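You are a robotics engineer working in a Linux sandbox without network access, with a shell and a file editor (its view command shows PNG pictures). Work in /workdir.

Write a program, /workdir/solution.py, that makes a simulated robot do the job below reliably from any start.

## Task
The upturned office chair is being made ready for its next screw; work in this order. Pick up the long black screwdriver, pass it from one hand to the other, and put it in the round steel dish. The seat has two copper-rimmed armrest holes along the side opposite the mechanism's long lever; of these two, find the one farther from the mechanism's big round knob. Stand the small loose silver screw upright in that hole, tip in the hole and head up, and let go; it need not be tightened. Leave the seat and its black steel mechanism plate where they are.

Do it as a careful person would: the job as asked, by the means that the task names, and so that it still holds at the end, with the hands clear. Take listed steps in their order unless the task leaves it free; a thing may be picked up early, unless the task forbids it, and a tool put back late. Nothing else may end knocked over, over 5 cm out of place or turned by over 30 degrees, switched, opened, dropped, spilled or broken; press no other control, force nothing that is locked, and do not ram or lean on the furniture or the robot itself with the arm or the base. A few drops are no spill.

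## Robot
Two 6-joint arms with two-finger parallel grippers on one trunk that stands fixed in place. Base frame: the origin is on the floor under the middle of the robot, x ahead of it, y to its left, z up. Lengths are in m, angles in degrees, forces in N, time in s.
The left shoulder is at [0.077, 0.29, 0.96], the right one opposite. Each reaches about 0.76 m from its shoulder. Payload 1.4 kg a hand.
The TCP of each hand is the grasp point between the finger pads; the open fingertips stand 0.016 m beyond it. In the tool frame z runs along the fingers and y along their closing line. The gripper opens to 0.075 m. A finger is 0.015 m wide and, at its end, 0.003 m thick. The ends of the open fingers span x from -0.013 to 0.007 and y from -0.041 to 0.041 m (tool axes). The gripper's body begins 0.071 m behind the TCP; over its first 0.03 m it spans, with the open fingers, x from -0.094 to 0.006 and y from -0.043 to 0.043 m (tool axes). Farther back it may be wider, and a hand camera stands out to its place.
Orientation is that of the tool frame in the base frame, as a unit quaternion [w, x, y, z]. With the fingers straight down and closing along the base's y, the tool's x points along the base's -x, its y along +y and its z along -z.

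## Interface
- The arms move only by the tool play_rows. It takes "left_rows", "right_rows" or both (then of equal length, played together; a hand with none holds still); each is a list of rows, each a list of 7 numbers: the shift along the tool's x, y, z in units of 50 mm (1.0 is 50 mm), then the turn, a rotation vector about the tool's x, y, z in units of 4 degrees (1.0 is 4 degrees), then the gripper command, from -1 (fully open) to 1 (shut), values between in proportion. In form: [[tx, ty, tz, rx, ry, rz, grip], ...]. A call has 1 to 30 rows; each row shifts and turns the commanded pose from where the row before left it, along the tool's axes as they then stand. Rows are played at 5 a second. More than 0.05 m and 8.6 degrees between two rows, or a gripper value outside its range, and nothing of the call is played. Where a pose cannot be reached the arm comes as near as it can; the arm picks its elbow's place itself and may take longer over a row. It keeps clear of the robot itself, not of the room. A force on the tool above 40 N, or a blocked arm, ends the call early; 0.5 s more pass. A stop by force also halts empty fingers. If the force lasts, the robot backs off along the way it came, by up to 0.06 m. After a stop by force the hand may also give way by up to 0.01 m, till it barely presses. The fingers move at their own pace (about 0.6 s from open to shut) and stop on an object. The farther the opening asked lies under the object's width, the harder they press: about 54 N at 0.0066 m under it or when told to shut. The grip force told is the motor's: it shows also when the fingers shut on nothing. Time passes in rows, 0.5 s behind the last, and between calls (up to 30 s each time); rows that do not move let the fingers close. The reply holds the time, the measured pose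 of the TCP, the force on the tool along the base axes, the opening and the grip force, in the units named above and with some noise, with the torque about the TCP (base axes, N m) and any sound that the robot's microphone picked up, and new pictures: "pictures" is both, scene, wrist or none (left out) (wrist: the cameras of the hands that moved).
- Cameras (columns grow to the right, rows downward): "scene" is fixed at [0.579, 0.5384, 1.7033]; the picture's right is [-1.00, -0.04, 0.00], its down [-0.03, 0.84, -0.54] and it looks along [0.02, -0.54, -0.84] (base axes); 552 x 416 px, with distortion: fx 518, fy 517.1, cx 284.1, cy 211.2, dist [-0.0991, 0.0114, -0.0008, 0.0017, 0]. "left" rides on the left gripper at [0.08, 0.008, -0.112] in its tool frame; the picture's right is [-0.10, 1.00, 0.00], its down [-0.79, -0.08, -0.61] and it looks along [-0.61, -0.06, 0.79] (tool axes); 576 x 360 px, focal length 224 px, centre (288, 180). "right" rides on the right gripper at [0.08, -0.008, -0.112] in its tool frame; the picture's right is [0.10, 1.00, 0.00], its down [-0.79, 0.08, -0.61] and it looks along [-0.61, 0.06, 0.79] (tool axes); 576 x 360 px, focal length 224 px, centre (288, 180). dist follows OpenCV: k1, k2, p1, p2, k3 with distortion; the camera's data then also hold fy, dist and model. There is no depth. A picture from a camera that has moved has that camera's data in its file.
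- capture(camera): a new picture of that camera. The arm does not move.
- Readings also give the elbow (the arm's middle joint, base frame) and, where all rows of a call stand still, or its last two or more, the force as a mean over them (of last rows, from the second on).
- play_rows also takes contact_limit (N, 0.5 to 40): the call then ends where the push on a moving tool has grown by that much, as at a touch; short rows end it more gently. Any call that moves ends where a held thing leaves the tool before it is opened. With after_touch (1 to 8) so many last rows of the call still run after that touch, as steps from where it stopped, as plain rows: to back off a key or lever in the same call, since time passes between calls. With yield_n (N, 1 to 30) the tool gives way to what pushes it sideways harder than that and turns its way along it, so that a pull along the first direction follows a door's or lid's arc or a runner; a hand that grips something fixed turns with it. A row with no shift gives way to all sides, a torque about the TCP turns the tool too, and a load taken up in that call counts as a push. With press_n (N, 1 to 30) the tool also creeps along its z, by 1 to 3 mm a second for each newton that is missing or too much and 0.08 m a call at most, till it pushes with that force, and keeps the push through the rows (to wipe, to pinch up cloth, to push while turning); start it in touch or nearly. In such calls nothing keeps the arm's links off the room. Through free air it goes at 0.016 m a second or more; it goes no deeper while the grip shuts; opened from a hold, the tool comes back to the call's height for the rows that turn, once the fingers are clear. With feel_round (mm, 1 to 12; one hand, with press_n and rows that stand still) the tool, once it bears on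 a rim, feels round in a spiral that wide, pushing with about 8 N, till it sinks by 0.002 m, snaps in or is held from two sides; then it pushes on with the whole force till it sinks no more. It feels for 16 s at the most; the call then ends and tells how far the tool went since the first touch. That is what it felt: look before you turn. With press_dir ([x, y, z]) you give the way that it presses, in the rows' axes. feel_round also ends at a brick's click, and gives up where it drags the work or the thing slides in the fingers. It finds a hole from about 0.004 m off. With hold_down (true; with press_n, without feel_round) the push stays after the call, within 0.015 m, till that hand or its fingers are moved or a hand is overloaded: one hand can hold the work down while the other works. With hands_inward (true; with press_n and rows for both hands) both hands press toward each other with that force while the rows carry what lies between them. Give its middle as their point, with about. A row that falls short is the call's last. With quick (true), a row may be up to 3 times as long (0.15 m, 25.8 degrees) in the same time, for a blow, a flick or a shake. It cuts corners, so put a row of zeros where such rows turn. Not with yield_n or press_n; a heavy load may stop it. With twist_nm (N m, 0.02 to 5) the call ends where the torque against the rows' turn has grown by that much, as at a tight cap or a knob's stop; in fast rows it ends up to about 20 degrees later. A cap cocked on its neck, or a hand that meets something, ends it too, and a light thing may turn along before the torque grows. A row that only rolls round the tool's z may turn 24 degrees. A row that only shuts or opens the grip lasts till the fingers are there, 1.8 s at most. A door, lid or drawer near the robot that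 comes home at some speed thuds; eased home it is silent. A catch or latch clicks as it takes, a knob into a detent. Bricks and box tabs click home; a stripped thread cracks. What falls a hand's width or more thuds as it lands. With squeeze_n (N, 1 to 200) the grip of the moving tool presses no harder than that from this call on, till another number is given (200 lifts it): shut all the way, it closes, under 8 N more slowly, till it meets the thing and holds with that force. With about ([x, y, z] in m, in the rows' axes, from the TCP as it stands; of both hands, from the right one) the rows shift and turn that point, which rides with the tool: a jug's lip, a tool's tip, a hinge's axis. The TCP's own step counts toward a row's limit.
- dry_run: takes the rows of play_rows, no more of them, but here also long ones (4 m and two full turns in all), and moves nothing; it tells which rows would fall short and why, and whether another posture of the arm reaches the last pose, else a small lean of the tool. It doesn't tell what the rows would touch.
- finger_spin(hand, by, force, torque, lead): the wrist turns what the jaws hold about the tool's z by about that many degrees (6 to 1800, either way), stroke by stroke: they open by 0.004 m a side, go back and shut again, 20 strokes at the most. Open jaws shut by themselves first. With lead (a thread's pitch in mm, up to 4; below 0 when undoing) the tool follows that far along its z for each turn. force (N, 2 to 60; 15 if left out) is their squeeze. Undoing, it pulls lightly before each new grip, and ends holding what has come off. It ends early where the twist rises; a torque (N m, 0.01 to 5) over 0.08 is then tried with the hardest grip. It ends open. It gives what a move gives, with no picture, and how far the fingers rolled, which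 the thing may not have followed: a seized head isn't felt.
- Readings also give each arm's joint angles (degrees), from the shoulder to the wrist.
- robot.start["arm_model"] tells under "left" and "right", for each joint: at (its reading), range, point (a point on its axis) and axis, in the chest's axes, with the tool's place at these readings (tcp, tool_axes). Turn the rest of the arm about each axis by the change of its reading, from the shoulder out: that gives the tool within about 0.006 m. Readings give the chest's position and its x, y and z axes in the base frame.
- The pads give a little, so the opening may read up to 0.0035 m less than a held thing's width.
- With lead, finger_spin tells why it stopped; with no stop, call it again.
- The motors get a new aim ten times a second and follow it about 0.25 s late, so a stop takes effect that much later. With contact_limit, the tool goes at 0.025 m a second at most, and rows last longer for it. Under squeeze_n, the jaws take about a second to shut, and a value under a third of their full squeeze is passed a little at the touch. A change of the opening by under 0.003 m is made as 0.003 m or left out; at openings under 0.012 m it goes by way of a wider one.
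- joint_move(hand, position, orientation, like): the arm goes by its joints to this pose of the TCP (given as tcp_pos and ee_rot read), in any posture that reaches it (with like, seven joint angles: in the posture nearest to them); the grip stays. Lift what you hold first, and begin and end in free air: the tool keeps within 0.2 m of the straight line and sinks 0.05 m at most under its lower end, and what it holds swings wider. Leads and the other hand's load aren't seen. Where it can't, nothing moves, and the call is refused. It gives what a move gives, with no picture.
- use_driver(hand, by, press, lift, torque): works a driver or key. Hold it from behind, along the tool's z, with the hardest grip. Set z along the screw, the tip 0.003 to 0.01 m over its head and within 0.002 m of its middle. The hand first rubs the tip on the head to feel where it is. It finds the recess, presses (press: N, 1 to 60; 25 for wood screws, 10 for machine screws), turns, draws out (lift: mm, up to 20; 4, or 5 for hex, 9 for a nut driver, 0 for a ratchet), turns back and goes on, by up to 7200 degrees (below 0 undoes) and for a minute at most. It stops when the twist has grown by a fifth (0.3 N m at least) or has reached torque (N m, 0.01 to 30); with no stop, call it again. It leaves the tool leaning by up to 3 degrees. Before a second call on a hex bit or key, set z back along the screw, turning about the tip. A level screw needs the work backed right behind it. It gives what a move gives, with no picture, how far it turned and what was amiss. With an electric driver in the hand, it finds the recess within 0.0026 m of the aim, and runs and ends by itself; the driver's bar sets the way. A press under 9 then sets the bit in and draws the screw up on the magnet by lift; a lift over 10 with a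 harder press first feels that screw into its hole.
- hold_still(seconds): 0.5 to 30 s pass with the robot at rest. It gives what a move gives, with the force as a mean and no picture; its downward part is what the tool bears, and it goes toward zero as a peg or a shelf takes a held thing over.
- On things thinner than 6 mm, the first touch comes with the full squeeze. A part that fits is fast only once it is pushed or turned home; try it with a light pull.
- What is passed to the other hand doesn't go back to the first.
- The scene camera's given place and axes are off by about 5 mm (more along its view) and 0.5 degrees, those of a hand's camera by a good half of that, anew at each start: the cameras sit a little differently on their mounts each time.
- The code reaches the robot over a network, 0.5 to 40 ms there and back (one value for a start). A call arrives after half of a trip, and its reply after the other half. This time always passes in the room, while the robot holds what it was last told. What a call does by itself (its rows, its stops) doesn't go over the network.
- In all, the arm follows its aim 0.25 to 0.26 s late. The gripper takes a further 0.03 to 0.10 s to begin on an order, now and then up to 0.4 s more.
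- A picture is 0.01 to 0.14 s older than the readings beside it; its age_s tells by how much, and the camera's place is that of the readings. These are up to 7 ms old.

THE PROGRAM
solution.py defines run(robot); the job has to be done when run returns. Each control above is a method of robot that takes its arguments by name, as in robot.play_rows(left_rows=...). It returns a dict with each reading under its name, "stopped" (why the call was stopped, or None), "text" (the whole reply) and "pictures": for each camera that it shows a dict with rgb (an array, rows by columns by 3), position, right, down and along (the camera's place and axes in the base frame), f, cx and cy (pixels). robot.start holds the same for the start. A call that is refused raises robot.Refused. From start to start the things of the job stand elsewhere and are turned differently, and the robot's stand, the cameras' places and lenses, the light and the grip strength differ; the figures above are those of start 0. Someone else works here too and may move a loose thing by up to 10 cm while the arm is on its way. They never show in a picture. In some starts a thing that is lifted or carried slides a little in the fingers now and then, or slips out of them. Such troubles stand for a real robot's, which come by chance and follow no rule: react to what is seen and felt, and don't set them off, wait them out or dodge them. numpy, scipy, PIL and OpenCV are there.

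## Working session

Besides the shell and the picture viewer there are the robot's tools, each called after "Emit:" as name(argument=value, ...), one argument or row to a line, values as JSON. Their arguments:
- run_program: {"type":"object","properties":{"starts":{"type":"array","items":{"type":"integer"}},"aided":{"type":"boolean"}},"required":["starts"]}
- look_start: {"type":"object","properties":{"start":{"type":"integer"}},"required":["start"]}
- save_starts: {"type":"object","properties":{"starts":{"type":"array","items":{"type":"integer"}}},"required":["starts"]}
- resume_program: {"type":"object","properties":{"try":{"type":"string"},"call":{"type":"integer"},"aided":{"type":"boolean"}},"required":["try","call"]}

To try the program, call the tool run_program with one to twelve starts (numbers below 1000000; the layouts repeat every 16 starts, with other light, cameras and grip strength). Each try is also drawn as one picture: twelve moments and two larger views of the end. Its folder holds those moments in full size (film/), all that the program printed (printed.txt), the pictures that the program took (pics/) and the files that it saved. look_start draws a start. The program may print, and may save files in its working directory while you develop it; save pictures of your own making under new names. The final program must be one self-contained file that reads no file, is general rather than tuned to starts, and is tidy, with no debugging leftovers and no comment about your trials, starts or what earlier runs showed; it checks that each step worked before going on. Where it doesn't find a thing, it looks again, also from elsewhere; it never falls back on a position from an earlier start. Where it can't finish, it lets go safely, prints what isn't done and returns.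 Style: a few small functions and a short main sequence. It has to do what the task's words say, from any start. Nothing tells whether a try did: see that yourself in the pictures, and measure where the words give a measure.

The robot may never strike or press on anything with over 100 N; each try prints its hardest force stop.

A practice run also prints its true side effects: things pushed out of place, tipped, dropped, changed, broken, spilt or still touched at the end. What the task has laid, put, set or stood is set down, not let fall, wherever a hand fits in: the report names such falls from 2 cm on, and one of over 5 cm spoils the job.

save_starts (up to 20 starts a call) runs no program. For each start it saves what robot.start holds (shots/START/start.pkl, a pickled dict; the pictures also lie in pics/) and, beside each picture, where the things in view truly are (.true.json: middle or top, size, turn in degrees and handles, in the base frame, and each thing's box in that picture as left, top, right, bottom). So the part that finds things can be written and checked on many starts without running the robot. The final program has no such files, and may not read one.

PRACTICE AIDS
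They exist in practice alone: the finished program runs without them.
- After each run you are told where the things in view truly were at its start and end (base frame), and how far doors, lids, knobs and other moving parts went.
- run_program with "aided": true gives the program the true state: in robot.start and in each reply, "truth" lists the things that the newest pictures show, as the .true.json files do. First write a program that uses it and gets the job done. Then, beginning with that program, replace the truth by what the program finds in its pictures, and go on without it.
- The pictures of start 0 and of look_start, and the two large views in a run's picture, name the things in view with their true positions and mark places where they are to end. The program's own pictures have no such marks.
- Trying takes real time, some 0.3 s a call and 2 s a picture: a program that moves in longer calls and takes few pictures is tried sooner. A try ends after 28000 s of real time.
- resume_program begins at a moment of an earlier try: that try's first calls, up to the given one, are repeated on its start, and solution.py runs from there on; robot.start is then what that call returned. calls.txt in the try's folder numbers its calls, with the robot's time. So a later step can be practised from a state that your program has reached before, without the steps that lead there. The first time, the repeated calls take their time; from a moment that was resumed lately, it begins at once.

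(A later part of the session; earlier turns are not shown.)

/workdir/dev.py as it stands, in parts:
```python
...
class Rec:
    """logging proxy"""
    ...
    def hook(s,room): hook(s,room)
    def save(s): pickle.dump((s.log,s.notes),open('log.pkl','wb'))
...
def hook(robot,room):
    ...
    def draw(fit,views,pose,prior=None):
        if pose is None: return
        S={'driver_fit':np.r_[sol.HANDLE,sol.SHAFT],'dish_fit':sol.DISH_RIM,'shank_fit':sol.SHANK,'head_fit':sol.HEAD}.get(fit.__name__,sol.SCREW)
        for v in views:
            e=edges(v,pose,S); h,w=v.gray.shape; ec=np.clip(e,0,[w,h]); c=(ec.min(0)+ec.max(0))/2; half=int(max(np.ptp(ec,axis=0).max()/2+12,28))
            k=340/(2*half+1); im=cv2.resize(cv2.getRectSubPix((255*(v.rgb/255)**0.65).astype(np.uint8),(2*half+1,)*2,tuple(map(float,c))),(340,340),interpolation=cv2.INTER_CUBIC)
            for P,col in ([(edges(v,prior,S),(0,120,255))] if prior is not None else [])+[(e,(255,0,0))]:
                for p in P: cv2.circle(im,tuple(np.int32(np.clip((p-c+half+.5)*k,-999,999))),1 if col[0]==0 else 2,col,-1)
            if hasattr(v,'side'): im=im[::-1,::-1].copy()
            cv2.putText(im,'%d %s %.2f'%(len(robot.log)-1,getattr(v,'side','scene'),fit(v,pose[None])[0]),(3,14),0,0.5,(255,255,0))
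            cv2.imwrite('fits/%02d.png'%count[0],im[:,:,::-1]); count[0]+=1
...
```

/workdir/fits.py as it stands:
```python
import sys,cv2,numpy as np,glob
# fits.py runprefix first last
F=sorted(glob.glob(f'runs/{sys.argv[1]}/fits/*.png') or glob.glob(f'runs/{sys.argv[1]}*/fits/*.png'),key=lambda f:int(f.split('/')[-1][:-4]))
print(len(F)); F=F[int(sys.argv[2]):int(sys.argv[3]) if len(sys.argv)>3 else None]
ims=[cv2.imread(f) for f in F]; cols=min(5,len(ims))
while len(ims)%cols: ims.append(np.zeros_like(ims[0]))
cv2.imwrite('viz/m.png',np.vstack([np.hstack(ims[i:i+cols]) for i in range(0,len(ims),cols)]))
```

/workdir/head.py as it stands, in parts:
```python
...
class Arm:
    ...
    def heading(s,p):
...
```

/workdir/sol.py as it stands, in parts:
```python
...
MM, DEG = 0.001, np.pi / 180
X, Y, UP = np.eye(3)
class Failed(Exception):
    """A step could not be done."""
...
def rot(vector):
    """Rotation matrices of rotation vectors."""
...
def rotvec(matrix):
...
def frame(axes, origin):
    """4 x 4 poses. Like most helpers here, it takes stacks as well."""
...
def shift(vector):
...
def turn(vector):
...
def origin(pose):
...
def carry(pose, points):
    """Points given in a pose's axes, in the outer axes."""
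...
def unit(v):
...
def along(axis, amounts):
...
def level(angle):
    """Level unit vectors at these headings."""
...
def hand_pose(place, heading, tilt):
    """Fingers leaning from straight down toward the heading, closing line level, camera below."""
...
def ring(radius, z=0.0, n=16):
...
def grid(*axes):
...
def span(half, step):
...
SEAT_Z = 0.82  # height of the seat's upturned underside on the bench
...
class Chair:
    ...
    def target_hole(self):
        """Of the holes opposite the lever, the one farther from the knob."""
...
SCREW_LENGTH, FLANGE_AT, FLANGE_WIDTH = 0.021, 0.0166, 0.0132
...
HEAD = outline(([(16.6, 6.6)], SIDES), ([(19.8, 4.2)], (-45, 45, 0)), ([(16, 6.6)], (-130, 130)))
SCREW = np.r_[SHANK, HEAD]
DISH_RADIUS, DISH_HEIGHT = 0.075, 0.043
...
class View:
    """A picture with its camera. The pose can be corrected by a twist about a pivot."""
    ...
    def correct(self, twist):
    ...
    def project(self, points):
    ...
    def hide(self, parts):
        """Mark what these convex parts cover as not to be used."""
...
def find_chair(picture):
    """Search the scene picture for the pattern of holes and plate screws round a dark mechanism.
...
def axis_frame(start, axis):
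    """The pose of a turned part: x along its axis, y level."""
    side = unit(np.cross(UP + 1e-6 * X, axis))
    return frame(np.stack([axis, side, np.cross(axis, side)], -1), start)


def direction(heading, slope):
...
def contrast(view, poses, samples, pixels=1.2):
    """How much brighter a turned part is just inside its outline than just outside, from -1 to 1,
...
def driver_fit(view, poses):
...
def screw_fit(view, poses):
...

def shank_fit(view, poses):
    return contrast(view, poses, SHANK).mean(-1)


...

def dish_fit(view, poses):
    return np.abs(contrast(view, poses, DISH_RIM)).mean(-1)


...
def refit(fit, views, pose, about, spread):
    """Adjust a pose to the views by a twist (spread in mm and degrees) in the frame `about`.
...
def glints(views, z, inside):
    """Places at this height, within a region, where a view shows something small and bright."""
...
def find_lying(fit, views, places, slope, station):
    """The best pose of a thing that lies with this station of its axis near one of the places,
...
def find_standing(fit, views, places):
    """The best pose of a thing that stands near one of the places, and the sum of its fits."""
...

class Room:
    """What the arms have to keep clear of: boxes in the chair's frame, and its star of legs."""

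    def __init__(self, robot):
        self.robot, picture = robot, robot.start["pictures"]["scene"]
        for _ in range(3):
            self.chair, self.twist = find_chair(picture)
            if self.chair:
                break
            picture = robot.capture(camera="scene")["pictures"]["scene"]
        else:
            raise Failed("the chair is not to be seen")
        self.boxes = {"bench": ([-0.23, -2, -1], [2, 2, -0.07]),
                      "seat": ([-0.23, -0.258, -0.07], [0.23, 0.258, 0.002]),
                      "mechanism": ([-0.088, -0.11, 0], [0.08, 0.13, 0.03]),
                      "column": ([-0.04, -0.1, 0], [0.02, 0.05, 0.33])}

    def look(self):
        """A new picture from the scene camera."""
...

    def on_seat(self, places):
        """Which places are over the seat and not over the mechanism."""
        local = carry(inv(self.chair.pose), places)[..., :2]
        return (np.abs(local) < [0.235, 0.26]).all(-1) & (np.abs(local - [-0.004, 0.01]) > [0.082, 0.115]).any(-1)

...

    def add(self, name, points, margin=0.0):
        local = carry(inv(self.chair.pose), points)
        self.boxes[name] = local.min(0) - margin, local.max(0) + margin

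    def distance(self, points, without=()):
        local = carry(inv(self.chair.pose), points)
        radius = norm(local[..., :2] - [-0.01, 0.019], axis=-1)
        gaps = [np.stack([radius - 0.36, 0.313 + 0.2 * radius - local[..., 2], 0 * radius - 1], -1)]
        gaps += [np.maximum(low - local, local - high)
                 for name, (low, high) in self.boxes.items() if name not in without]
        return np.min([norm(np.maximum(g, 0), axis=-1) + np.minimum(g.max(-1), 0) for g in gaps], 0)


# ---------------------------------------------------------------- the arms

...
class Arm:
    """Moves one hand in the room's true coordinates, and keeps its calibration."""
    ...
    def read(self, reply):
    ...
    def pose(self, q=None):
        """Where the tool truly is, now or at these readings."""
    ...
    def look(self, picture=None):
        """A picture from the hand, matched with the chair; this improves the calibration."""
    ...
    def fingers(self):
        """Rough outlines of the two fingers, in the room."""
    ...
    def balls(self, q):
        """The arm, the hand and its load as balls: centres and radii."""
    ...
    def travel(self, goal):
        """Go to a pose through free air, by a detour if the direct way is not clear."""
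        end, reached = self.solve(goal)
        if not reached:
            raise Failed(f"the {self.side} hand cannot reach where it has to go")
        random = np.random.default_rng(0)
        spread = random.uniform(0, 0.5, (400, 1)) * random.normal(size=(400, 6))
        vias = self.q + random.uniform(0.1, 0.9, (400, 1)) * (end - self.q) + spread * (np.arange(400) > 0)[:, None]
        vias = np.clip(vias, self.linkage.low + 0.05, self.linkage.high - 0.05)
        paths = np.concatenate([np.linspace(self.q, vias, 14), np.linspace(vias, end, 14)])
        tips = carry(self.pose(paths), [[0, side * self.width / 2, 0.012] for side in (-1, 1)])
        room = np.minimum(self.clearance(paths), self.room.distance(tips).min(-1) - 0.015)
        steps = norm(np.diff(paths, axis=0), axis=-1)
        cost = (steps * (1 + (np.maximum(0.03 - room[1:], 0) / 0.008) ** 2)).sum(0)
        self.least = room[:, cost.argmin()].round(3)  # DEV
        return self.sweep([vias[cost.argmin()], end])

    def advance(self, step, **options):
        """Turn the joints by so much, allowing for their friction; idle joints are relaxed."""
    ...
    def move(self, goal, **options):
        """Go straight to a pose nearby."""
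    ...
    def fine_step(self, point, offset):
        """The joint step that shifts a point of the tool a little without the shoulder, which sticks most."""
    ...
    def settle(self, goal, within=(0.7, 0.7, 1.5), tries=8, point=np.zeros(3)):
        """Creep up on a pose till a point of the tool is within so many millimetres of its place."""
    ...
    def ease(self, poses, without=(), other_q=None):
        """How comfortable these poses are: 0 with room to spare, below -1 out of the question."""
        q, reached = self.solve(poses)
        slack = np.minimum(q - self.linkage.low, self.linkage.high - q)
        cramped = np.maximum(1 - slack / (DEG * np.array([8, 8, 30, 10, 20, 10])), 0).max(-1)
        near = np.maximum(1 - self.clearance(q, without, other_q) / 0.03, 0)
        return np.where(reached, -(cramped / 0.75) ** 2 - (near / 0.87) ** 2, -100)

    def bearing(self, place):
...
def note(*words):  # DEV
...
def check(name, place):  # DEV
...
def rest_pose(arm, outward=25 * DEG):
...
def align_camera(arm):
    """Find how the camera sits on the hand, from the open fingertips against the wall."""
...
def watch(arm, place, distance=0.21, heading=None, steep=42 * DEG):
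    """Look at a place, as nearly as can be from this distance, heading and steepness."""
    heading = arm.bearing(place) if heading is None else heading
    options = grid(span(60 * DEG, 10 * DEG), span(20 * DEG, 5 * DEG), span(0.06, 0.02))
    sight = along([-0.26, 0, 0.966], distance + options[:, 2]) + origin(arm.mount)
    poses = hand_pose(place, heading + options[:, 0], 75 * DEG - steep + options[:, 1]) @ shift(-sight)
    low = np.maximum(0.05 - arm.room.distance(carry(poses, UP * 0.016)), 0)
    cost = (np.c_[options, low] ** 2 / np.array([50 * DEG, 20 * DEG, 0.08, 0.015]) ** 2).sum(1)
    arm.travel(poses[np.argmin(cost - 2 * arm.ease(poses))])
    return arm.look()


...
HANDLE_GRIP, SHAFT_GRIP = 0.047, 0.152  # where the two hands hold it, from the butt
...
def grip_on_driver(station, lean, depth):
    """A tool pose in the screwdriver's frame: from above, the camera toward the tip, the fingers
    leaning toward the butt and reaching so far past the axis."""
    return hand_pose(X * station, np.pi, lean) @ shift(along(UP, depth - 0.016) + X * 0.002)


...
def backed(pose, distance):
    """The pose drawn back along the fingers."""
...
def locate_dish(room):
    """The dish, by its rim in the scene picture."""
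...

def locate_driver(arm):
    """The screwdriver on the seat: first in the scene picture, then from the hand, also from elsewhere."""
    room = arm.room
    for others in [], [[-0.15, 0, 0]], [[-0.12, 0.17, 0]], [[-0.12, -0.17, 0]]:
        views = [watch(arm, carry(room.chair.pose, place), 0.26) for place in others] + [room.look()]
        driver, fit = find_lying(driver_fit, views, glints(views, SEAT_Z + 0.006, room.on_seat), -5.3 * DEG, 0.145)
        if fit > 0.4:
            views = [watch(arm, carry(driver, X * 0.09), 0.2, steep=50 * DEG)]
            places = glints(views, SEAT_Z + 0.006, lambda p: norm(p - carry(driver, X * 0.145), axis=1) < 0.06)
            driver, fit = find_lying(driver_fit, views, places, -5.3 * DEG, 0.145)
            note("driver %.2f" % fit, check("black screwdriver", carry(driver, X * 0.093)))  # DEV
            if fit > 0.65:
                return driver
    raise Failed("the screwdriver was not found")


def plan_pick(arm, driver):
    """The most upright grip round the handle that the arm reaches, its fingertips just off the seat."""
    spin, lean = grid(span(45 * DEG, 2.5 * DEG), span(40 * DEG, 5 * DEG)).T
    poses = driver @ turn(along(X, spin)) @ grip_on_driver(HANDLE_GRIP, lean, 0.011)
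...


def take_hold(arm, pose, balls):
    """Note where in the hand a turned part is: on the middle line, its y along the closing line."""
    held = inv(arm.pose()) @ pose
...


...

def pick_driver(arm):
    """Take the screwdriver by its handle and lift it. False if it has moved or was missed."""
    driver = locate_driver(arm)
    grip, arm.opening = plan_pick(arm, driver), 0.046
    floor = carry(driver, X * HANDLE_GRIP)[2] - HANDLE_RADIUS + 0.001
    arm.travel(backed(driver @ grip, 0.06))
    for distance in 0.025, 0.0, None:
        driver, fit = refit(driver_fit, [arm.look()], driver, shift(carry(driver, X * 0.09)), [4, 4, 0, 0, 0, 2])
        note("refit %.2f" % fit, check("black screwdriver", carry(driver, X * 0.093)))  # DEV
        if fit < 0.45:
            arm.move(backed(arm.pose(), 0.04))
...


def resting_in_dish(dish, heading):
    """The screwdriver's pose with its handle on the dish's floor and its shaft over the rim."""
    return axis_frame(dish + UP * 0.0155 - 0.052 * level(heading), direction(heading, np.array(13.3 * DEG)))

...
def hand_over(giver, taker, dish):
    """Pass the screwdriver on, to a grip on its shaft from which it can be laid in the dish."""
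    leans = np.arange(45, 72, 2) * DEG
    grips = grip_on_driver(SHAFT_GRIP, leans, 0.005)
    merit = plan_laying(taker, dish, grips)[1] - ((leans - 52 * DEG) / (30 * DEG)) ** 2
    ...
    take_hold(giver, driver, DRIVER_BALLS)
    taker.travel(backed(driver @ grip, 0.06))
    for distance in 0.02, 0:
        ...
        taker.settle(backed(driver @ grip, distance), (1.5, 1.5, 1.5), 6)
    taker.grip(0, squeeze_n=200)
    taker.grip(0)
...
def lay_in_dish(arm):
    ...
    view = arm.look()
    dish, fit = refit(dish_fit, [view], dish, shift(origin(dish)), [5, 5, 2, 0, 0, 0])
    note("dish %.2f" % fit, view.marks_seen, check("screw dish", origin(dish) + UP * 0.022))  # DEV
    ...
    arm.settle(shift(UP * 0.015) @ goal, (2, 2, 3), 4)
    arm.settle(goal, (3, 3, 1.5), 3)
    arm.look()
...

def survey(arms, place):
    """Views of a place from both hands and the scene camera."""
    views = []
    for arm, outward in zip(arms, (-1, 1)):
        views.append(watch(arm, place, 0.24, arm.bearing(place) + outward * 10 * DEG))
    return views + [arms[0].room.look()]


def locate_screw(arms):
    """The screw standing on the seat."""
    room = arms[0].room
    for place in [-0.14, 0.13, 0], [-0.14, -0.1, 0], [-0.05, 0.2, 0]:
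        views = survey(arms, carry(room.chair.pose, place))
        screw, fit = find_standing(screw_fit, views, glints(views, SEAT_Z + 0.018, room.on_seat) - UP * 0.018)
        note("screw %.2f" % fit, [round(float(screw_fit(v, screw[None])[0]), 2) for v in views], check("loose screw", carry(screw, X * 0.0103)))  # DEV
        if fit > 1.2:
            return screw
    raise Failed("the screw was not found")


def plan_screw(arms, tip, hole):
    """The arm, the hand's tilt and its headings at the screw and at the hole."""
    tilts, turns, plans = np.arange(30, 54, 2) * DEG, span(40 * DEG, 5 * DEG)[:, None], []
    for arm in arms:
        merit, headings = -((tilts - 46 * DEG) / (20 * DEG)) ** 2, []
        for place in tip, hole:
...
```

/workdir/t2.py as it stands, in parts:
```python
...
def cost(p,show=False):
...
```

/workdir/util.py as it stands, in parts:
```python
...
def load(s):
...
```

View /workdir/viz/m.png

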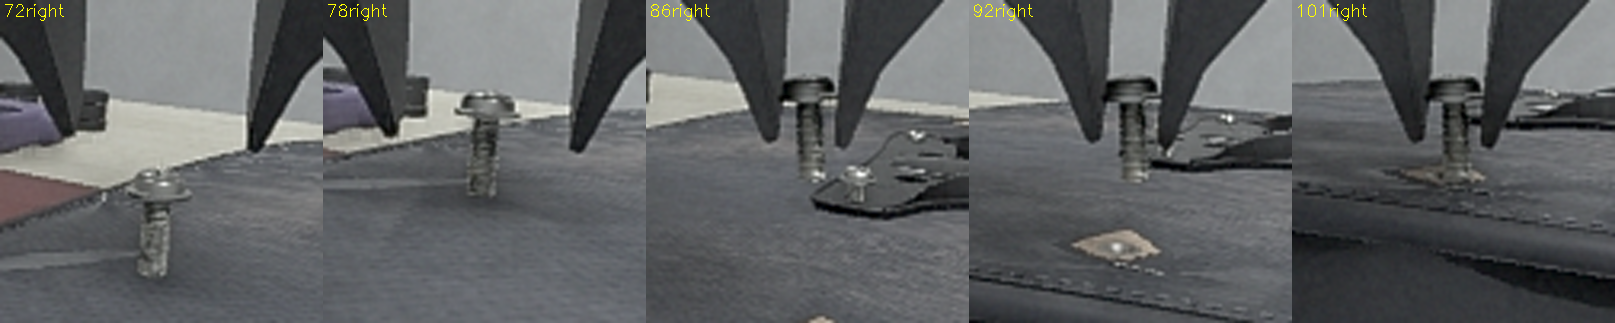

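```bash
cd /workdir && cat > solution.py <<'E'
import sys; sys.path.insert(0,'/workdir')
import dev
from sol import *
def run(robot):
    robot=dev.Rec(robot)
    try: main(robot)
    finally: robot.save()
def main(robot):
    room=Room(robot)
    L,R=Arm(robot,'left',room),Arm(robot,'right',room); L.other,R.other=R,L
    align_camera(R); align_camera(L); a=R
    P=carry(room.chair.pose,[-0.19,-0.16,0])
    watch(a,P+[0.1,0.05,0]); a.opening=0.03
    for tilt in (60,70):
        g=hand_pose(P,0.0,tilt*DEG)@shift(-MM*np.array([80,0,-112]))
        a.travel(shift(UP*0.06)@g); v=a.look(); a.settle(shift(UP*0.03)@g,(2,2,2)); v2=a.look(); out=[]
        for k in range(14):
            a.advance(a.fine_step(MM*np.array([80,0,-112]),-UP*0.002)); out.append(round(float(carry(a.pose(),MM*np.array([80,0,-112]))[2]-SEAT_Z)/MM,1))
        print(tilt,v.marks_seen,v2.marks_seen,out,robot.last['right_ft_force'])
        watch(L,P,0.3); L.travel(rest_pose(L))
        a.move(shift(UP*0.06)@g)
E
```

```text
(no output)
```

Emit:
run_program(
  starts=[14],
  aided=true,
)

```text
start 14: the program ran to its end; ended at 94 s after 54 calls; force stops 0; side effects: none; picture: runs/016_start14/film.png
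truly, at the start (base frame, m): black screwdriver middle [0.601, -0.18, 0.831], turned -84.0 degrees; screw dish middle [0.725, 0.13, 0.772], turned -90.0 degrees; loose screw middle [0.562, -0.013, 0.83], turned -94.0 degrees; chair seat middle [0.743, -0.23, 0.788], turned -90.0 degrees; chair mechanism middle [0.736, -0.219, 0.84], turned -90.0 degrees
truly, at the end (base frame, m): black screwdriver middle [0.601, -0.18, 0.831], turned -84.0 degrees; screw dish middle [0.725, 0.13, 0.772], turned -90.0 degrees; loose screw middle [0.562, -0.013, 0.83], turned -94.0 degrees; chair seat middle [0.743, -0.23, 0.788], turned -90.0 degrees; chair mechanism middle [0.736, -0.219, 0.84], turned -90.0 degrees; leverless-side knob-end plate screw middle [0.661, -0.324, 0.824], turned 90.0 degrees; tilt tension knob middle [0.733, -0.297, 0.912], turned to 720.0 degrees (shut 0.0, open 1800.0); tilt housing middle [0.735, -0.238, 0.877], turned to -0.0 degrees (shut 0.0, open 12.0); lever-side knob-end plate screw middle [0.811, -0.324, 0.818], turned -91.0 degrees; tilt lock middle [0.786, -0.212, 0.852], slid to 0.0 (shut 0.0, open 0.012); gas lift middle [0.733, -0.211, 1.113], slid to 0.0698 (shut 0.0, open 0.1); leverless-side knobless-end plate screw middle [0.661, -0.114, 0.824], turned 90.0 degrees; lever-side knobless-end plate screw middle [0.811, -0.114, 0.818], turned -91.0 degrees; height lever middle [0.957, -0.238, 0.852], turned to -0.0 degrees (shut 0.0, open 7.0); star base middle [0.733, -0.211, 1.191], turned to 40.0 degrees (shut 0.0, open 360.0); cream curtain cloth middle [0.763, 0.5, 0.751], its own corners [[0.501, 0.7, 0.714], [0.494, 0.329, 0.744], [1.019, 0.34, 0.751], [1.043, 0.704, 0.75]], 99% lying open
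truly, parts that move: tilt tension knob turns from 0 (shut) to 1800 (open) degrees: 720 at the start, 720 to 720 on the way, 720 at the end; tilt housing turns from 0 (shut) to 12 (open) degrees: -0 at the start, -0 to -0 on the way, -0 at the end; gas lift slides from 0 (shut) to 100 (open) mm: 70 at the start, 69.8 to 70 on the way, 69.8 at the end; tilt lock slides from 0 (shut) to 12 (open) mm: 0 at the start, 0 to 0 on the way, 0 at the end; star base turns from 0 (shut) to 360 (open) degrees: 40 at the start, 40 to 40 on the way, 40 at the end; height lever turns from 0 (shut) to 7 (open) degrees: -0 at the start, -0 to -0 on the way, -0 at the end
right mount [-0.2 -2.6 -0.1] [0.98, 0.94]
left mount [ 2.2 -0.2 -3.4] [0.99, 0.97]
60 0 0 [28.9, 26.7, 24.5, 24.5, 20.8, 16.6, 15.2, 15.4, 15.5, 15.8, 15.9, 16.0, 16.4, 16.4] [1.2, -0.3, 4.1]
70 0 0 [26.9, 24.1, 20.5, 17.3, 17.2, 17.4, 17.7, 17.7, 18.6, 18.9, 19.1, 19.6, 20.0, 19.3] [-2.8, 0.5, 0.7]
```

```bash
cd /workdir && cat > t9.py <<'E'
import pickle
from sol import *
ims=[]
for n in (0,14):
    st=pickle.load(open(f'shots/{n}/start.pkl','rb')); p=st['pictures']['scene']; chair,tw=find_chair(p); v=View(p,origin(chair.pose)); v.correct(tw)
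    xs=np.arange(-0.3,0.3,0.001); ys=np.arange(-0.3,0.45,0.001)
    P=carry(chair.pose,grid(xs,ys,[0.])).reshape(len(xs),len(ys),3); uv=v.project(P).astype(np.float32)
    im=cv2.remap((255*(v.rgb/255)**0.55).astype(np.uint8),uv[...,0],uv[...,1],cv2.INTER_CUBIC)
    g=np.abs(grid(xs,ys))-[0.23-0.08,0.258-0.08]; d=(norm(np.maximum(g,0),axis=1)+np.minimum(g.max(1),0)-0.08).reshape(len(xs),len(ys))
    im[np.abs(d)<0.0005]=(255,0,0); im[::50,::5]=im[::5,::50][0,0]*0+(255,255,0); im[::5,::50]=(255,255,0); ims.append(im)
cv2.imwrite('viz/m.png',np.hstack(ims)[:,:,::-1])
E
python3 t9.py
```

```text
(no output)
```

View /workdir/viz/m.png

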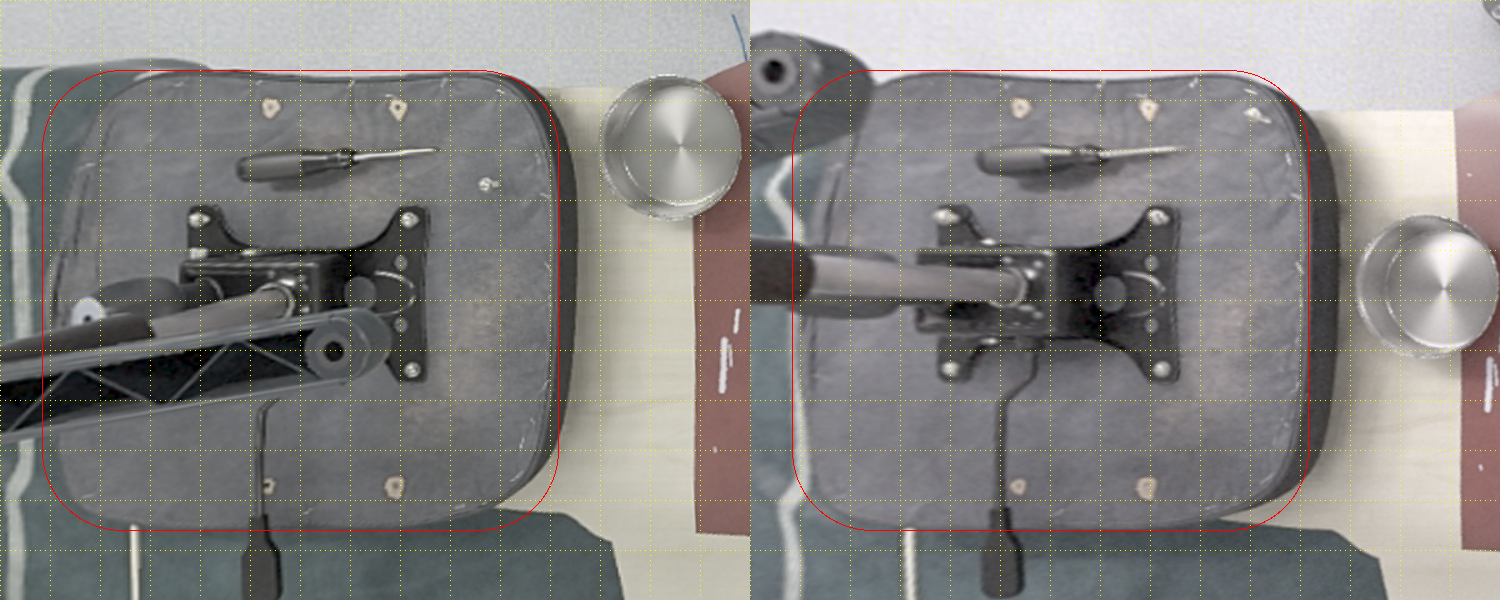

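```bash
cd /workdir && python3 fits.py 013_start5 0; python3 - <<'E'
import cv2,numpy as np,glob
a=cv2.imread('viz/m.png')
F=[f'runs/013_start{s}/fits/{k:02d}.png' for s,k in [(0,10),(0,11),(3,10),(3,11),(3,8)]]
b=np.hstack([cv2.imread(f) for f in F]); 
cv2.imwrite('viz/m.png',np.vstack([cv2.copyMakeBorder(a,0,0,0,b.shape[1]-a.shape[1],0),b]))
E
```

```text
5
```

View /workdir/viz/m.png

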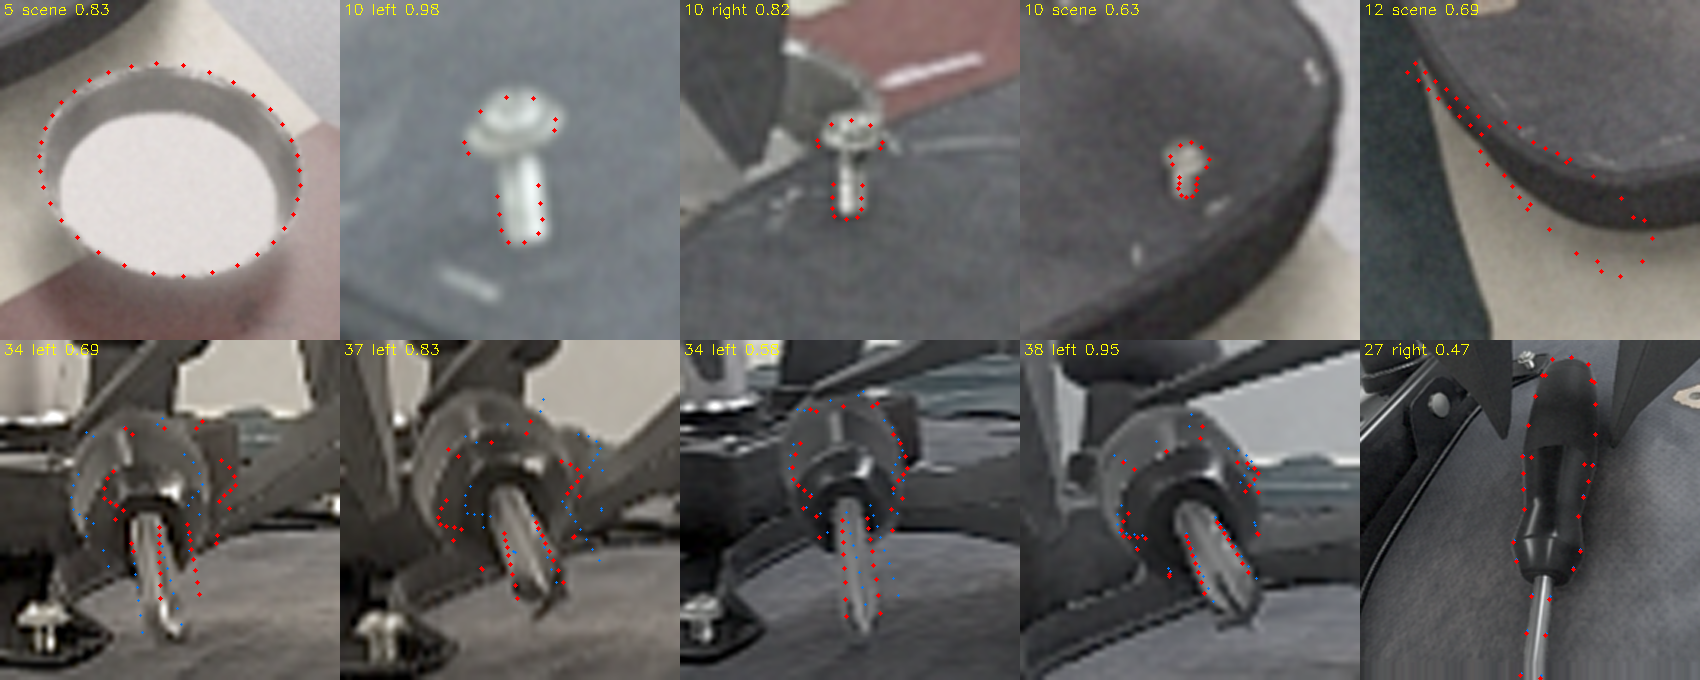

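```bash
cd /workdir && python3 - <<'E'
p='/workdir/src/d_find.py'; s=open(p).read()
s=s.replace('''    """The pose of a turned part: x along its axis, y level."""
    side = unit(np.cross(UP + 1e-6 * X, axis))''','''    """The pose of a turned part: x along its axis, y level, z down."""
    side = unit(np.cross(axis, UP + 1e-6 * X))''')
a=s.index('def shank_fit'); b=s.index('def dish_fit')
s=s[:a]+'''def held_screw_fit(view, poses):
    return np.abs(contrast(view, poses, SCREW)).mean(-1)


def head_fit(view, poses):
    return contrast(view, poses, HEAD).mean(-1)


'''+s[b:]
open(p,'w').write(s)

p='/workdir/src/e_arm.py'; s=open(p).read()
s=s.replace('''                      "seat": ([-0.23, -0.258, -0.07], [0.23, 0.258, 0.002]),
''','')
a=s.index('    def on_seat'); b=s.index('    def add(')
s=s[:a]+'''    def beyond_seat(self, places):
        """How far places are outside the seat's rounded outline, seen from above."""
        return box_distance(np.abs(carry(inv(self.chair.pose), places)[..., :2]) - [0.15, 0.178]) - 0.08

    def on_seat(self, places):
        """Which places are over the seat's near half and not over the mechanism."""
        local = carry(inv(self.chair.pose), places)[..., :2]
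        free = (np.abs(local - [-0.004, 0.01]) > [0.07, 0.115]).any(-1)
        return free & (local[..., 0] < 0.07) & (self.beyond_seat(places) < 0)

    def beside_seat(self, places):
        """Which places are over the bench, near the seat."""
        local = carry(inv(self.chair.pose), places)[..., :2]
        return (self.beyond_seat(places) > 0) & (np.abs(local) < [0.25, 0.6]).all(-1)

'''+s[b:]
a=s.index('        gaps = [np.stack'); b=s.index('# ---------------------------------------------------------------- the arms')
s=s[:a]+'''        gaps = [np.stack([radius - 0.36, 0.313 + 0.2 * radius - local[..., 2]], -1),
                np.stack([self.beyond_seat(points), local[..., 2] - MM], -1)]
        gaps += [np.maximum(low - local, local - high)
                 for name, (low, high) in self.boxes.items() if name not in without]
        return np.min([box_distance(gap) for gap in gaps], 0)


'''+s[b:]
s=s.replace('''class Room:
    """What the arms have to keep clear of: boxes in the chair's frame, and its star of legs."""''','''def box_distance(gaps):
    """Signed distance from a box, given the gaps along its axes."""
    return norm(np.maximum(gaps, 0), axis=-1) + np.minimum(gaps.max(-1), 0)


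class Room:
    """What the arms have to keep clear of: the seat, its star of legs, and boxes in the chair's frame."""''')
s=s.replace('''DEG * np.array([8, 8, 30, 10, 20, 10])), 0).max(-1)''','''DEG * np.array([8, 8, 42, 10, 20, 10])), 0).max(-1)''')
s=s.replace('''-(cramped / 0.75) ** 2 - (near / 0.87) ** 2, -100)''','''-(cramped / 0.52) ** 2 - (near / 0.87) ** 4, -100)''')
s=s.replace('''        self.least = room[:, cost.argmin()].round(3)  # DEV
''','''        if room[2:-2, cost.argmin()].min() < 0.004: note(self.side, "TIGHT", room[:, cost.argmin()] / MM)  # DEV
''')
open(p,'w').write(s)

p='/workdir/src/f_look.py'; s=open(p).read()
s+='''

def survey(arms, place):
    """Views of a place on the chair from both hands and from the scene camera."""
    room = arms[0].room
    place = carry(room.chair.pose, place)
    return [watch(arm, place, 0.25) for arm in arms] + [room.look()]


def rest(*arms):
    for arm in arms:
        arm.travel(rest_pose(arm))


def take_hold(arm, pose, balls):
    """Note where in the hand a turned part is, spun so that its y lies along the closing line."""
    held = inv(arm.pose()) @ pose
    arm.held = held @ turn(X * np.arctan2(held[1, 2], held[1, 1]))
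    arm.load = np.c_[carry(arm.held, balls[:, :3]), balls[:, 3]]


def let_go(arm, opening):
    arm.held, arm.load = None, np.zeros((0, 4))
    arm.grip(opening)
'''
s=s.replace('''    arm.travel(poses[np.argmin(cost - 2 * arm.ease(poses))])
''','''    ease = arm.ease(poses)
    if ease.max() > -50:
        arm.travel(poses[np.argmin(cost - 2 * ease)])
''')
s=s.replace("span(0.06, 0.02))","np.array([-0.04, -0.02, 0, 0.02, 0.04, 0.07, 0.1, 0.15, 0.2]))")
open(p,'w').write(s)

p='/workdir/src/g_driver.py'; s=open(p).read()
s=s.replace("    return hand_pose(X * station, np.pi, lean) @","    return turn(X * np.pi) @ hand_pose(X * station, np.pi, lean) @")
a=s.index('def locate_driver'); b=s.index('def plan_pick')
s=s[:a]+'''def driver_in(views, room):
    return find_lying(driver_fit, views, glints(views, SEAT_Z + 0.006, room.on_seat), -5.3 * DEG, 0.145)


'''+s[b:]
a=s.index('def take_hold'); b=s.index('def pick_driver')
s=s[:a]+s[b:]
s=s.replace('''def pick_driver(arm):''','''def pick_driver(arm, driver):''').replace('''    driver = locate_driver(arm)
''','')
s=s.replace('''    for distance in 0.025, 0.0, None:''','''    for distance in 0.025, 0.0, None:''').replace("if fit < 0.45:","if fit < 0.35:")
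s=s.replace("dish + UP * 0.0155 - 0.052 * level(heading), direction(heading, np.array(13.3 * DEG))","dish + UP * 0.029 - 0.054 * level(heading), direction(heading, np.array(7.7 * DEG))")
s=s.replace("grips = grip_on_driver(SHAFT_GRIP, leans, 0.005)","grips = grip_on_driver(SHAFT_GRIP, leans, 0.009)")
a=s.index('    taker.travel(backed(driver @ grip, 0.06))'); b=s.index('    taker.grip(0, squeeze_n=200)')
s=s[:a]+'''    taker.travel(shift(UP * 0.05) @ backed(driver @ grip, 0.03))
    view = taker.look()
    driver, fit = refit(driver_fit, [view], driver, driver @ shift(X * 0.1), [2, 3, 3, 0, 1.5, 1.5])
    note("for taker %.2f" % fit, view.marks_seen, check("black screwdriver", carry(driver, X * 0.093)))  # DEV
    taker.move(backed(driver @ grip, 0.02))
    taker.settle(driver @ grip, (2.5, 2.5, 2), 6)
'''+s[b:]
s=s.replace('''    dish, fit = refit(dish_fit, [view], dish, shift(origin(dish)), [5, 5, 2, 0, 0, 0])''','''    dish, fit = refit(dish_fit, [view, room.look()], dish, shift(origin(dish)), [4, 4, 0, 0, 0, 0])''')
s=s.replace('''    arm.settle(goal, (3, 3, 1.5), 3)''','''    arm.settle(shift(UP * 0.002) @ goal, (4, 4, 2.5), 3)''')
open(p,'w').write(s)
p='/workdir/dev.py'; s=open(p).read()
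s=s.replace("'shank_fit':sol.SHANK,","")
open(p,'w').write(s)
E
cat > src/h_screw.py <<'E'


# ---------------------------------------------------------------- the screw

FLANGE_IN_HAND = MM * np.array([-1, 0, 9])
SCREW_BALLS = MM * np.array([[12, 0, 0, -12]])
SEATED = 0.0045  # how deep the tip stands in the hole


def standing(tip, heading, lean=0.0):
    """The screw's pose on its tip, its head leaning toward the heading."""
    return shift(tip) @ turn(along(UP, heading)) @ turn(along(Y, lean - np.pi / 2))


def grip_on_screw(tilt):
    """A tool pose in the screw's frame, with the flange between the fingertips."""
    return turn(Y * np.pi / 2) @ hand_pose(UP * FLANGE_AT, 0, tilt) @ shift(-FLANGE_IN_HAND)


def screw_in(views, room):
    return find_standing(screw_fit, views, glints(views, SEAT_Z + 0.018, room.on_seat) - UP * 0.018)


def plan_screw(arms, tip, hole):
    """The arm, its grip, and its headings at the screw and at the hole."""
    tilts, turns, plans = np.arange(36, 72, 2) * DEG, span(40 * DEG, 5 * DEG)[:, None], []
    for arm in arms:
        merit, headings = -((tilts - 48 * DEG) / (25 * DEG)) ** 2, []
        for place in tip, hole:
            poses = standing(place, arm.bearing(place) + turns) @ grip_on_screw(tilts)
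            ease = arm.ease(poses, ["screw"]) - turns ** 2
            merit = merit + ease.max(0)
            headings.append(arm.bearing(place) + turns[ease.argmax(0), 0])
        k = merit.argmax()
        note(arm.side, "merit %.2f tilt %.0f" % (merit[k], tilts[k] / DEG), np.array(headings)[:, k] / DEG)  # DEV
        plans.append((merit[k], arm, grip_on_screw(tilts[k]), headings[0][k], headings[1][k]))
    return max(plans, key=lambda plan: plan[0])[1:]


def pick_screw(arm, screw, grip):
    """Take the screw by its flange and lift it. False if it has moved or was missed."""
    arm.opening, axes = 0.035, frame(screw[:3, :3], np.zeros(3))
    arm.travel(shift(UP * 0.055) @ screw @ grip)
    for spread, height, within in ([0, 3, 2], 0.018, (2, 2, 3)), ([1.5, 1.5, 0.5], 0, (1.2, 1.2, 1.2)):
        view = arm.look()
        screw, fit = refit(screw_fit, [view], screw, screw, spread + [0, 0, 0])
        note("refit %.2f" % fit, view.marks_seen, check("loose screw", carry(screw, X * 0.0103)))  # DEV
        if fit < 0.4:
            return False
        arm.settle(shift(UP * height) @ screw @ grip, within, 12, FLANGE_IN_HAND)
    note("at", (inv(screw) @ arm.pose() @ np.r_[FLANGE_IN_HAND, 1])[:3] / MM, "elbow %.0f" % (arm.q[2] / DEG))  # DEV
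    arm.grip(0, squeeze_n=10)
    arm.grip(0, squeeze_n=200)
    take_hold(arm, screw, SCREW_BALLS)
    arm.held[1, 3] = 0
    note("gripped", arm.width, origin(arm.held) / MM)  # DEV
    arm.move(shift(UP * 0.035) @ arm.pose())
    return 0.009 < arm.width < 0.015


def measure_hold(arm, hole, heading):
    """Find how the screw sits in the fingers: by the hand's own camera against the wall, and by the
    other hand's from the side."""
    lean = min(np.arccos(-arm.held[2, 0]) - 72 * DEG, 0)
    arm.travel(standing(hole + UP * 0.055, heading, lean) @ inv(arm.held))
    picture = arm.picture()
    arm.move(standing(hole + UP * 0.03, heading, LEAN) @ inv(arm.held))
    marks = arm.look().marks_seen
    arm.settle(standing(hole + UP * 0.012, heading, LEAN) @ inv(arm.held), (2, 2, 2), 4)
    side_view = watch(arm.other, hole, 0.17, heading + np.sign(arm.linkage.points[0, 1]) * 75 * DEG, 28 * DEG)
    marks2 = arm.look().marks_seen
    own_view = View(picture, hole, arm.pose() @ arm.mount)
    own_view.side = arm.side  # DEV
    for view in own_view, side_view:
        view.hide(arm.fingers())
    screw = arm.pose() @ arm.held
    note("held", marks, marks2, side_view.marks_seen, check("loose screw", carry(screw, X * 0.0103)))  # DEV
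    screw, fit = refit(held_screw_fit, [own_view, side_view], screw, screw @ shift(X * FLANGE_AT), [2, 0.5, 1.5, 0, 3, 3])
    note("held %.2f" % fit, check("loose screw", carry(screw, X * 0.0103)), origin(inv(arm.pose()) @ screw) / MM, rotvec(inv(arm.pose() @ arm.held) @ screw) / DEG)  # DEV
    take_hold(arm, screw, SCREW_BALLS)


LEAN = 7 * DEG


def feel_for_hole(arm, hole, heading, aside, lean=LEAN):
    """Set the tip down just short of the hole and slide it on till it sinks in."""
    axes, tip = rot(UP * heading), origin(arm.held)
    trace = []  # DEV

    def where():
        return (carry(arm.pose(), tip) - hole) @ axes

    def push(ahead, across, down):
        arm.advance(arm.fine_step(tip, axes @ [ahead, across, -down]))
        trace.append(np.round(where() / MM, 1).tolist())  # DEV
        return where()

    arm.settle(standing(hole + axes @ [-0.006, aside, 0.004], heading, lean) @ inv(arm.held), (1, 0.7, 2), 6, tip)
    start, aim = arm.aim_q, where()[2]
    while aim > where()[2] - 0.004 and aim > -0.016:
        aim -= 0.002
        push(0, 0.6 * (aside - where()[1]), 0.002)
    rim = where()[2]
    trace.append("|")  # DEV
    for _ in range(18):
        ahead, across, height = where()
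        if height < rim - 0.003:
            note("in", str(trace).replace(" ", ""))  # DEV
            return True
        if ahead > 0.005:
            break
        push(0, 0, 0.0015) if height < rim - 0.0012 else push(MM, 0.3 * (aside - across), 0.2 * MM)
    note("missed", str(trace).replace(" ", ""))  # DEV
    return False


def stand_in_hole(arm, heading):
    hole = arm.room.chair.target_hole()
    measure_hold(arm, hole, heading)
    for aside in MM * np.array([0, 1.2, -1.2, 2.4, -2.4]):
        if feel_for_hole(arm, hole, heading, aside):
            break
        arm.move(shift(UP * 0.012) @ arm.pose())
    else:
        return False
    arm.look()
    note("in", check("loose screw", carry(arm.pose() @ arm.held, X * 0.0103)))  # DEV
    let_go(arm, 0.03)
    arm.move(shift(UP * 0.04) @ arm.pose())
    views = [arm.look(), arm.other.look()]
    screw, fit = refit(head_fit, views, standing(hole - UP * SEATED, 0), shift(hole), [1, 1, 2, 0, 0, 0])
    note("stands %.2f" % fit, (origin(screw) - hole) / MM, check("loose screw", carry(screw, X * 0.0103)))  # DEV
    return True
E
cat > src/i_main.py <<'E'


# ---------------------------------------------------------------- the job

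def locate(arms, finder, least, name):
    """Search the seat from both hands, also from elsewhere."""
    room = arms[0].room
    for place in [-0.14, 0.12, 0], [-0.14, -0.05, 0], [-0.06, 0.2, 0], [-0.1, -0.17, 0]:
        views = survey(arms, place)
        screw, fit = screw_in(views, room)
        note("screw %.2f" % fit, [round(float(screw_fit(v, screw[None])[0]), 2) for v in views], [v.marks_seen for v in views[:2]], check("loose screw", carry(screw, X * 0.0103)))  # DEV
        if fit > 1.2:
            room.add("screw", origin(screw) + np.r_[ring(0.007), ring(0.007, SCREW_LENGTH)])
        pose, fit = finder(views, room)
        if name == "screwdriver": note("driver %.2f" % fit, [round(float(driver_fit(v, pose[None])[0]), 2) for v in views], check("black screwdriver", carry(pose, X * 0.093)))  # DEV
        if fit > least:
            return pose
    raise Failed(f"the {name} was not found")


def do_job(room, left, right):
    arms = left, right
    align_camera(right)
    align_camera(left)
    dish = origin(locate_dish(room)[0])
    room.add("dish", dish + np.r_[ring(0.07), ring(0.07, DISH_HEIGHT)])
    for _ in range(3):
        driver = locate(arms, driver_in, 1.1, "screwdriver")
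        rest(left)
        if pick_driver(right, driver):
            break
    else:
        raise Failed("pick")
    if not hand_over(right, left, dish):
        raise Failed("hand over")
    lay_in_dish(left)
    for _ in range(3):
        tip = origin(locate(arms, screw_in, 1.2, "screw"))
        rest(*arms)
        arm, grip, at_screw, at_hole = plan_screw(arms, tip, room.chair.target_hole())
        if pick_screw(arm, standing(tip, at_screw), grip):
            break
    else:
        raise Failed("pick screw")
    del room.boxes["screw"]
    stand_in_hole(arm, at_hole)
    rest(*arms)


def run(robot):
    try:
        room = Room(robot)
        getattr(robot, "hook", id)(room)  # DEV
        left, right = Arm(robot, "left", room), Arm(robot, "right", room)
        left.other, right.other = right, left
        do_job(room, left, right)
    except (Failed, robot.Refused) as trouble:
        print("Not done:", trouble)
E
python3 build.py; cat > solution.py <<'E'
import sys; sys.path.insert(0,'/workdir')
import dev
from sol import *
import sol
def run(robot):
    robot=dev.Rec(robot)
    try: main(robot)
    finally: robot.save()
def main(robot):
    room=Room(robot); robot.hook(room)
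    L,R=Arm(robot,'left',room),Arm(robot,'right',room); L.other,R.other=R,L; arms=L,R
    align_camera(R); align_camera(L); hole=room.chair.target_hole()
    tip = origin(locate(arms, screw_in, 1.2, "screw")); rest(*arms)
    arm, grip, at_screw, h = plan_screw(arms, tip, hole)
    if not pick_screw(arm, standing(tip, at_screw), grip): return
    del room.boxes['screw']
    measure_hold(arm,hole,h)
    keep=sol.note; last=[]
    sol.note=lambda *w:last.append(w)
    for lean in (0,7,13):
        out=[]
        for aside in (0,1,-1,2,-2,3,-3):
            ok=feel_for_hole(arm,hole,h,aside*MM,lean*DEG); out.append('%d:%s'%(aside,'in' if ok else '-'))
            open('tr.txt','a').write('%d %d %s\n'%(lean,aside,last[-1]))
            arm.move(shift(UP*0.012)@arm.pose())
        arm.look(); print(lean,*out,sol.check("loose screw", carry(arm.pose()@arm.held, X * 0.0103)))
E
```

```text
(no output)
```

Emit:
run_program(
  starts=[14],
  aided=true,
)

```text
start 14: the program ran to its end; ended at 628 s after 521 calls; force stops 0; side effects: screw is still touched; picture: runs/017_start14/film.png
truly, at the start (base frame, m): black screwdriver middle [0.601, -0.18, 0.831], turned -84.0 degrees; screw dish middle [0.725, 0.13, 0.772], turned -90.0 degrees; loose screw middle [0.562, -0.013, 0.83], turned -94.0 degrees; chair seat middle [0.743, -0.23, 0.788], turned -90.0 degrees; chair mechanism middle [0.736, -0.219, 0.84], turned -90.0 degrees
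truly, at the end (base frame, m): black screwdriver middle [0.601, -0.18, 0.831], turned -84.0 degrees; screw dish middle [0.725, 0.13, 0.772], turned -90.0 degrees; loose screw middle [0.549, -0.136, 0.841], turned -116.0 degrees; leverless-side knobless-end armrest nut middle [0.549, -0.132, 0.819], turned -90.0 degrees; chair seat middle [0.743, -0.23, 0.788], turned -90.0 degrees; chair mechanism middle [0.736, -0.219, 0.84], turned -90.0 degrees; leverless-side knobless-end plate screw middle [0.661, -0.114, 0.824], turned 90.0 degrees; tilt housing middle [0.735, -0.238, 0.877], turned to -0.0 degrees (shut 0.0, open 12.0); leverless-side knob-end plate screw middle [0.661, -0.324, 0.824], turned 90.0 degrees; tilt lock middle [0.786, -0.212, 0.852], slid to 0.0 (shut 0.0, open 0.012); tilt tension knob middle [0.733, -0.297, 0.912], turned to 720.0 degrees (shut 0.0, open 1800.0); lever-side knobless-end plate screw middle [0.811, -0.114, 0.818], turned -91.0 degrees; gas lift middle [0.733, -0.211, 1.113], slid to 0.0692 (shut 0.0, open 0.1); star base middle [0.733, -0.211, 1.191], turned to 40.0 degrees (shut 0.0, open 360.0); castor socket middle [0.67, 0.131, 1.228], turned to -0.0 degrees (shut 0.0, open 360.0); height lever middle [0.957, -0.238, 0.852], turned to -0.0 degrees (shut 0.0, open 7.0)
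truly, parts that move: tilt tension knob turns from 0 (shut) to 1800 (open) degrees: 720 at the start, 720 to 720 on the way, 720 at the end; tilt housing turns from 0 (shut) to 12 (open) degrees: -0 at the start, -0 to -0 on the way, -0 at the end; gas lift slides from 0 (shut) to 100 (open) mm: 70 at the start, 69.2 to 70 on the way, 69.2 at the end; tilt lock slides from 0 (shut) to 12 (open) mm: 0 at the start, 0 to 0 on the way, 0 at the end; star base turns from 0 (shut) to 360 (open) degrees: 40 at the start, 40 to 40 on the way, 40 at the end; castor socket turns from 0 (shut) to 360 (open) degrees: -0 at the start, -0 to -0 on the way, -0 at the end; height lever turns from 0 (shut) to 7 (open) degrees: -0 at the start, -0 to -0 on the way, -0 at the end
right mount [-0.1 -2.6 -0.1] [0.98, 0.95]
left mount [ 2.2 -0.2 -3.4] [0.99, 0.97]
[9] screw 2.62 [1.0, 0.95, 0.67] [11, 7] err [-0.1 -0.9  0.3] tilt 0
[11] left merit -0.00 tilt 48 [-33.1 -42.4]
[11] right merit -0.00 tilt 48 [29.2 18.3]
[13] refit 1.00 5 err [-0.  -1.4  0.3] tilt 0
[15] refit 0.59 4 err [-0.  -1.4  0.4] tilt 0
[17] at [16.9  1.1 -0.2] elbow 87
[19] gripped 0.0116 [13.9  0.  19.9]
[28] held 5 5 8 err [-0.  -0.9 -1.1] tilt 7
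[28] held 0.48 err [-1.1 -1.1 -1.3] tilt 7 [14.9  0.1 19.3] [-0.   0.6  0.6]
0 0:- 1:- -1:- 2:- -2:- 3:- -3:- err [-0.7 -0.3 -1.6] tilt 6
7 0:- 1:- -1:- 2:- -2:in 3:- -3:- err [ 2.8  0.6 -2.2] tilt 8
13 0:- 1:in -1:in 2:in -2:- 3:- -3:- err [ 1.9  0.3 -2.9] tilt 7
```

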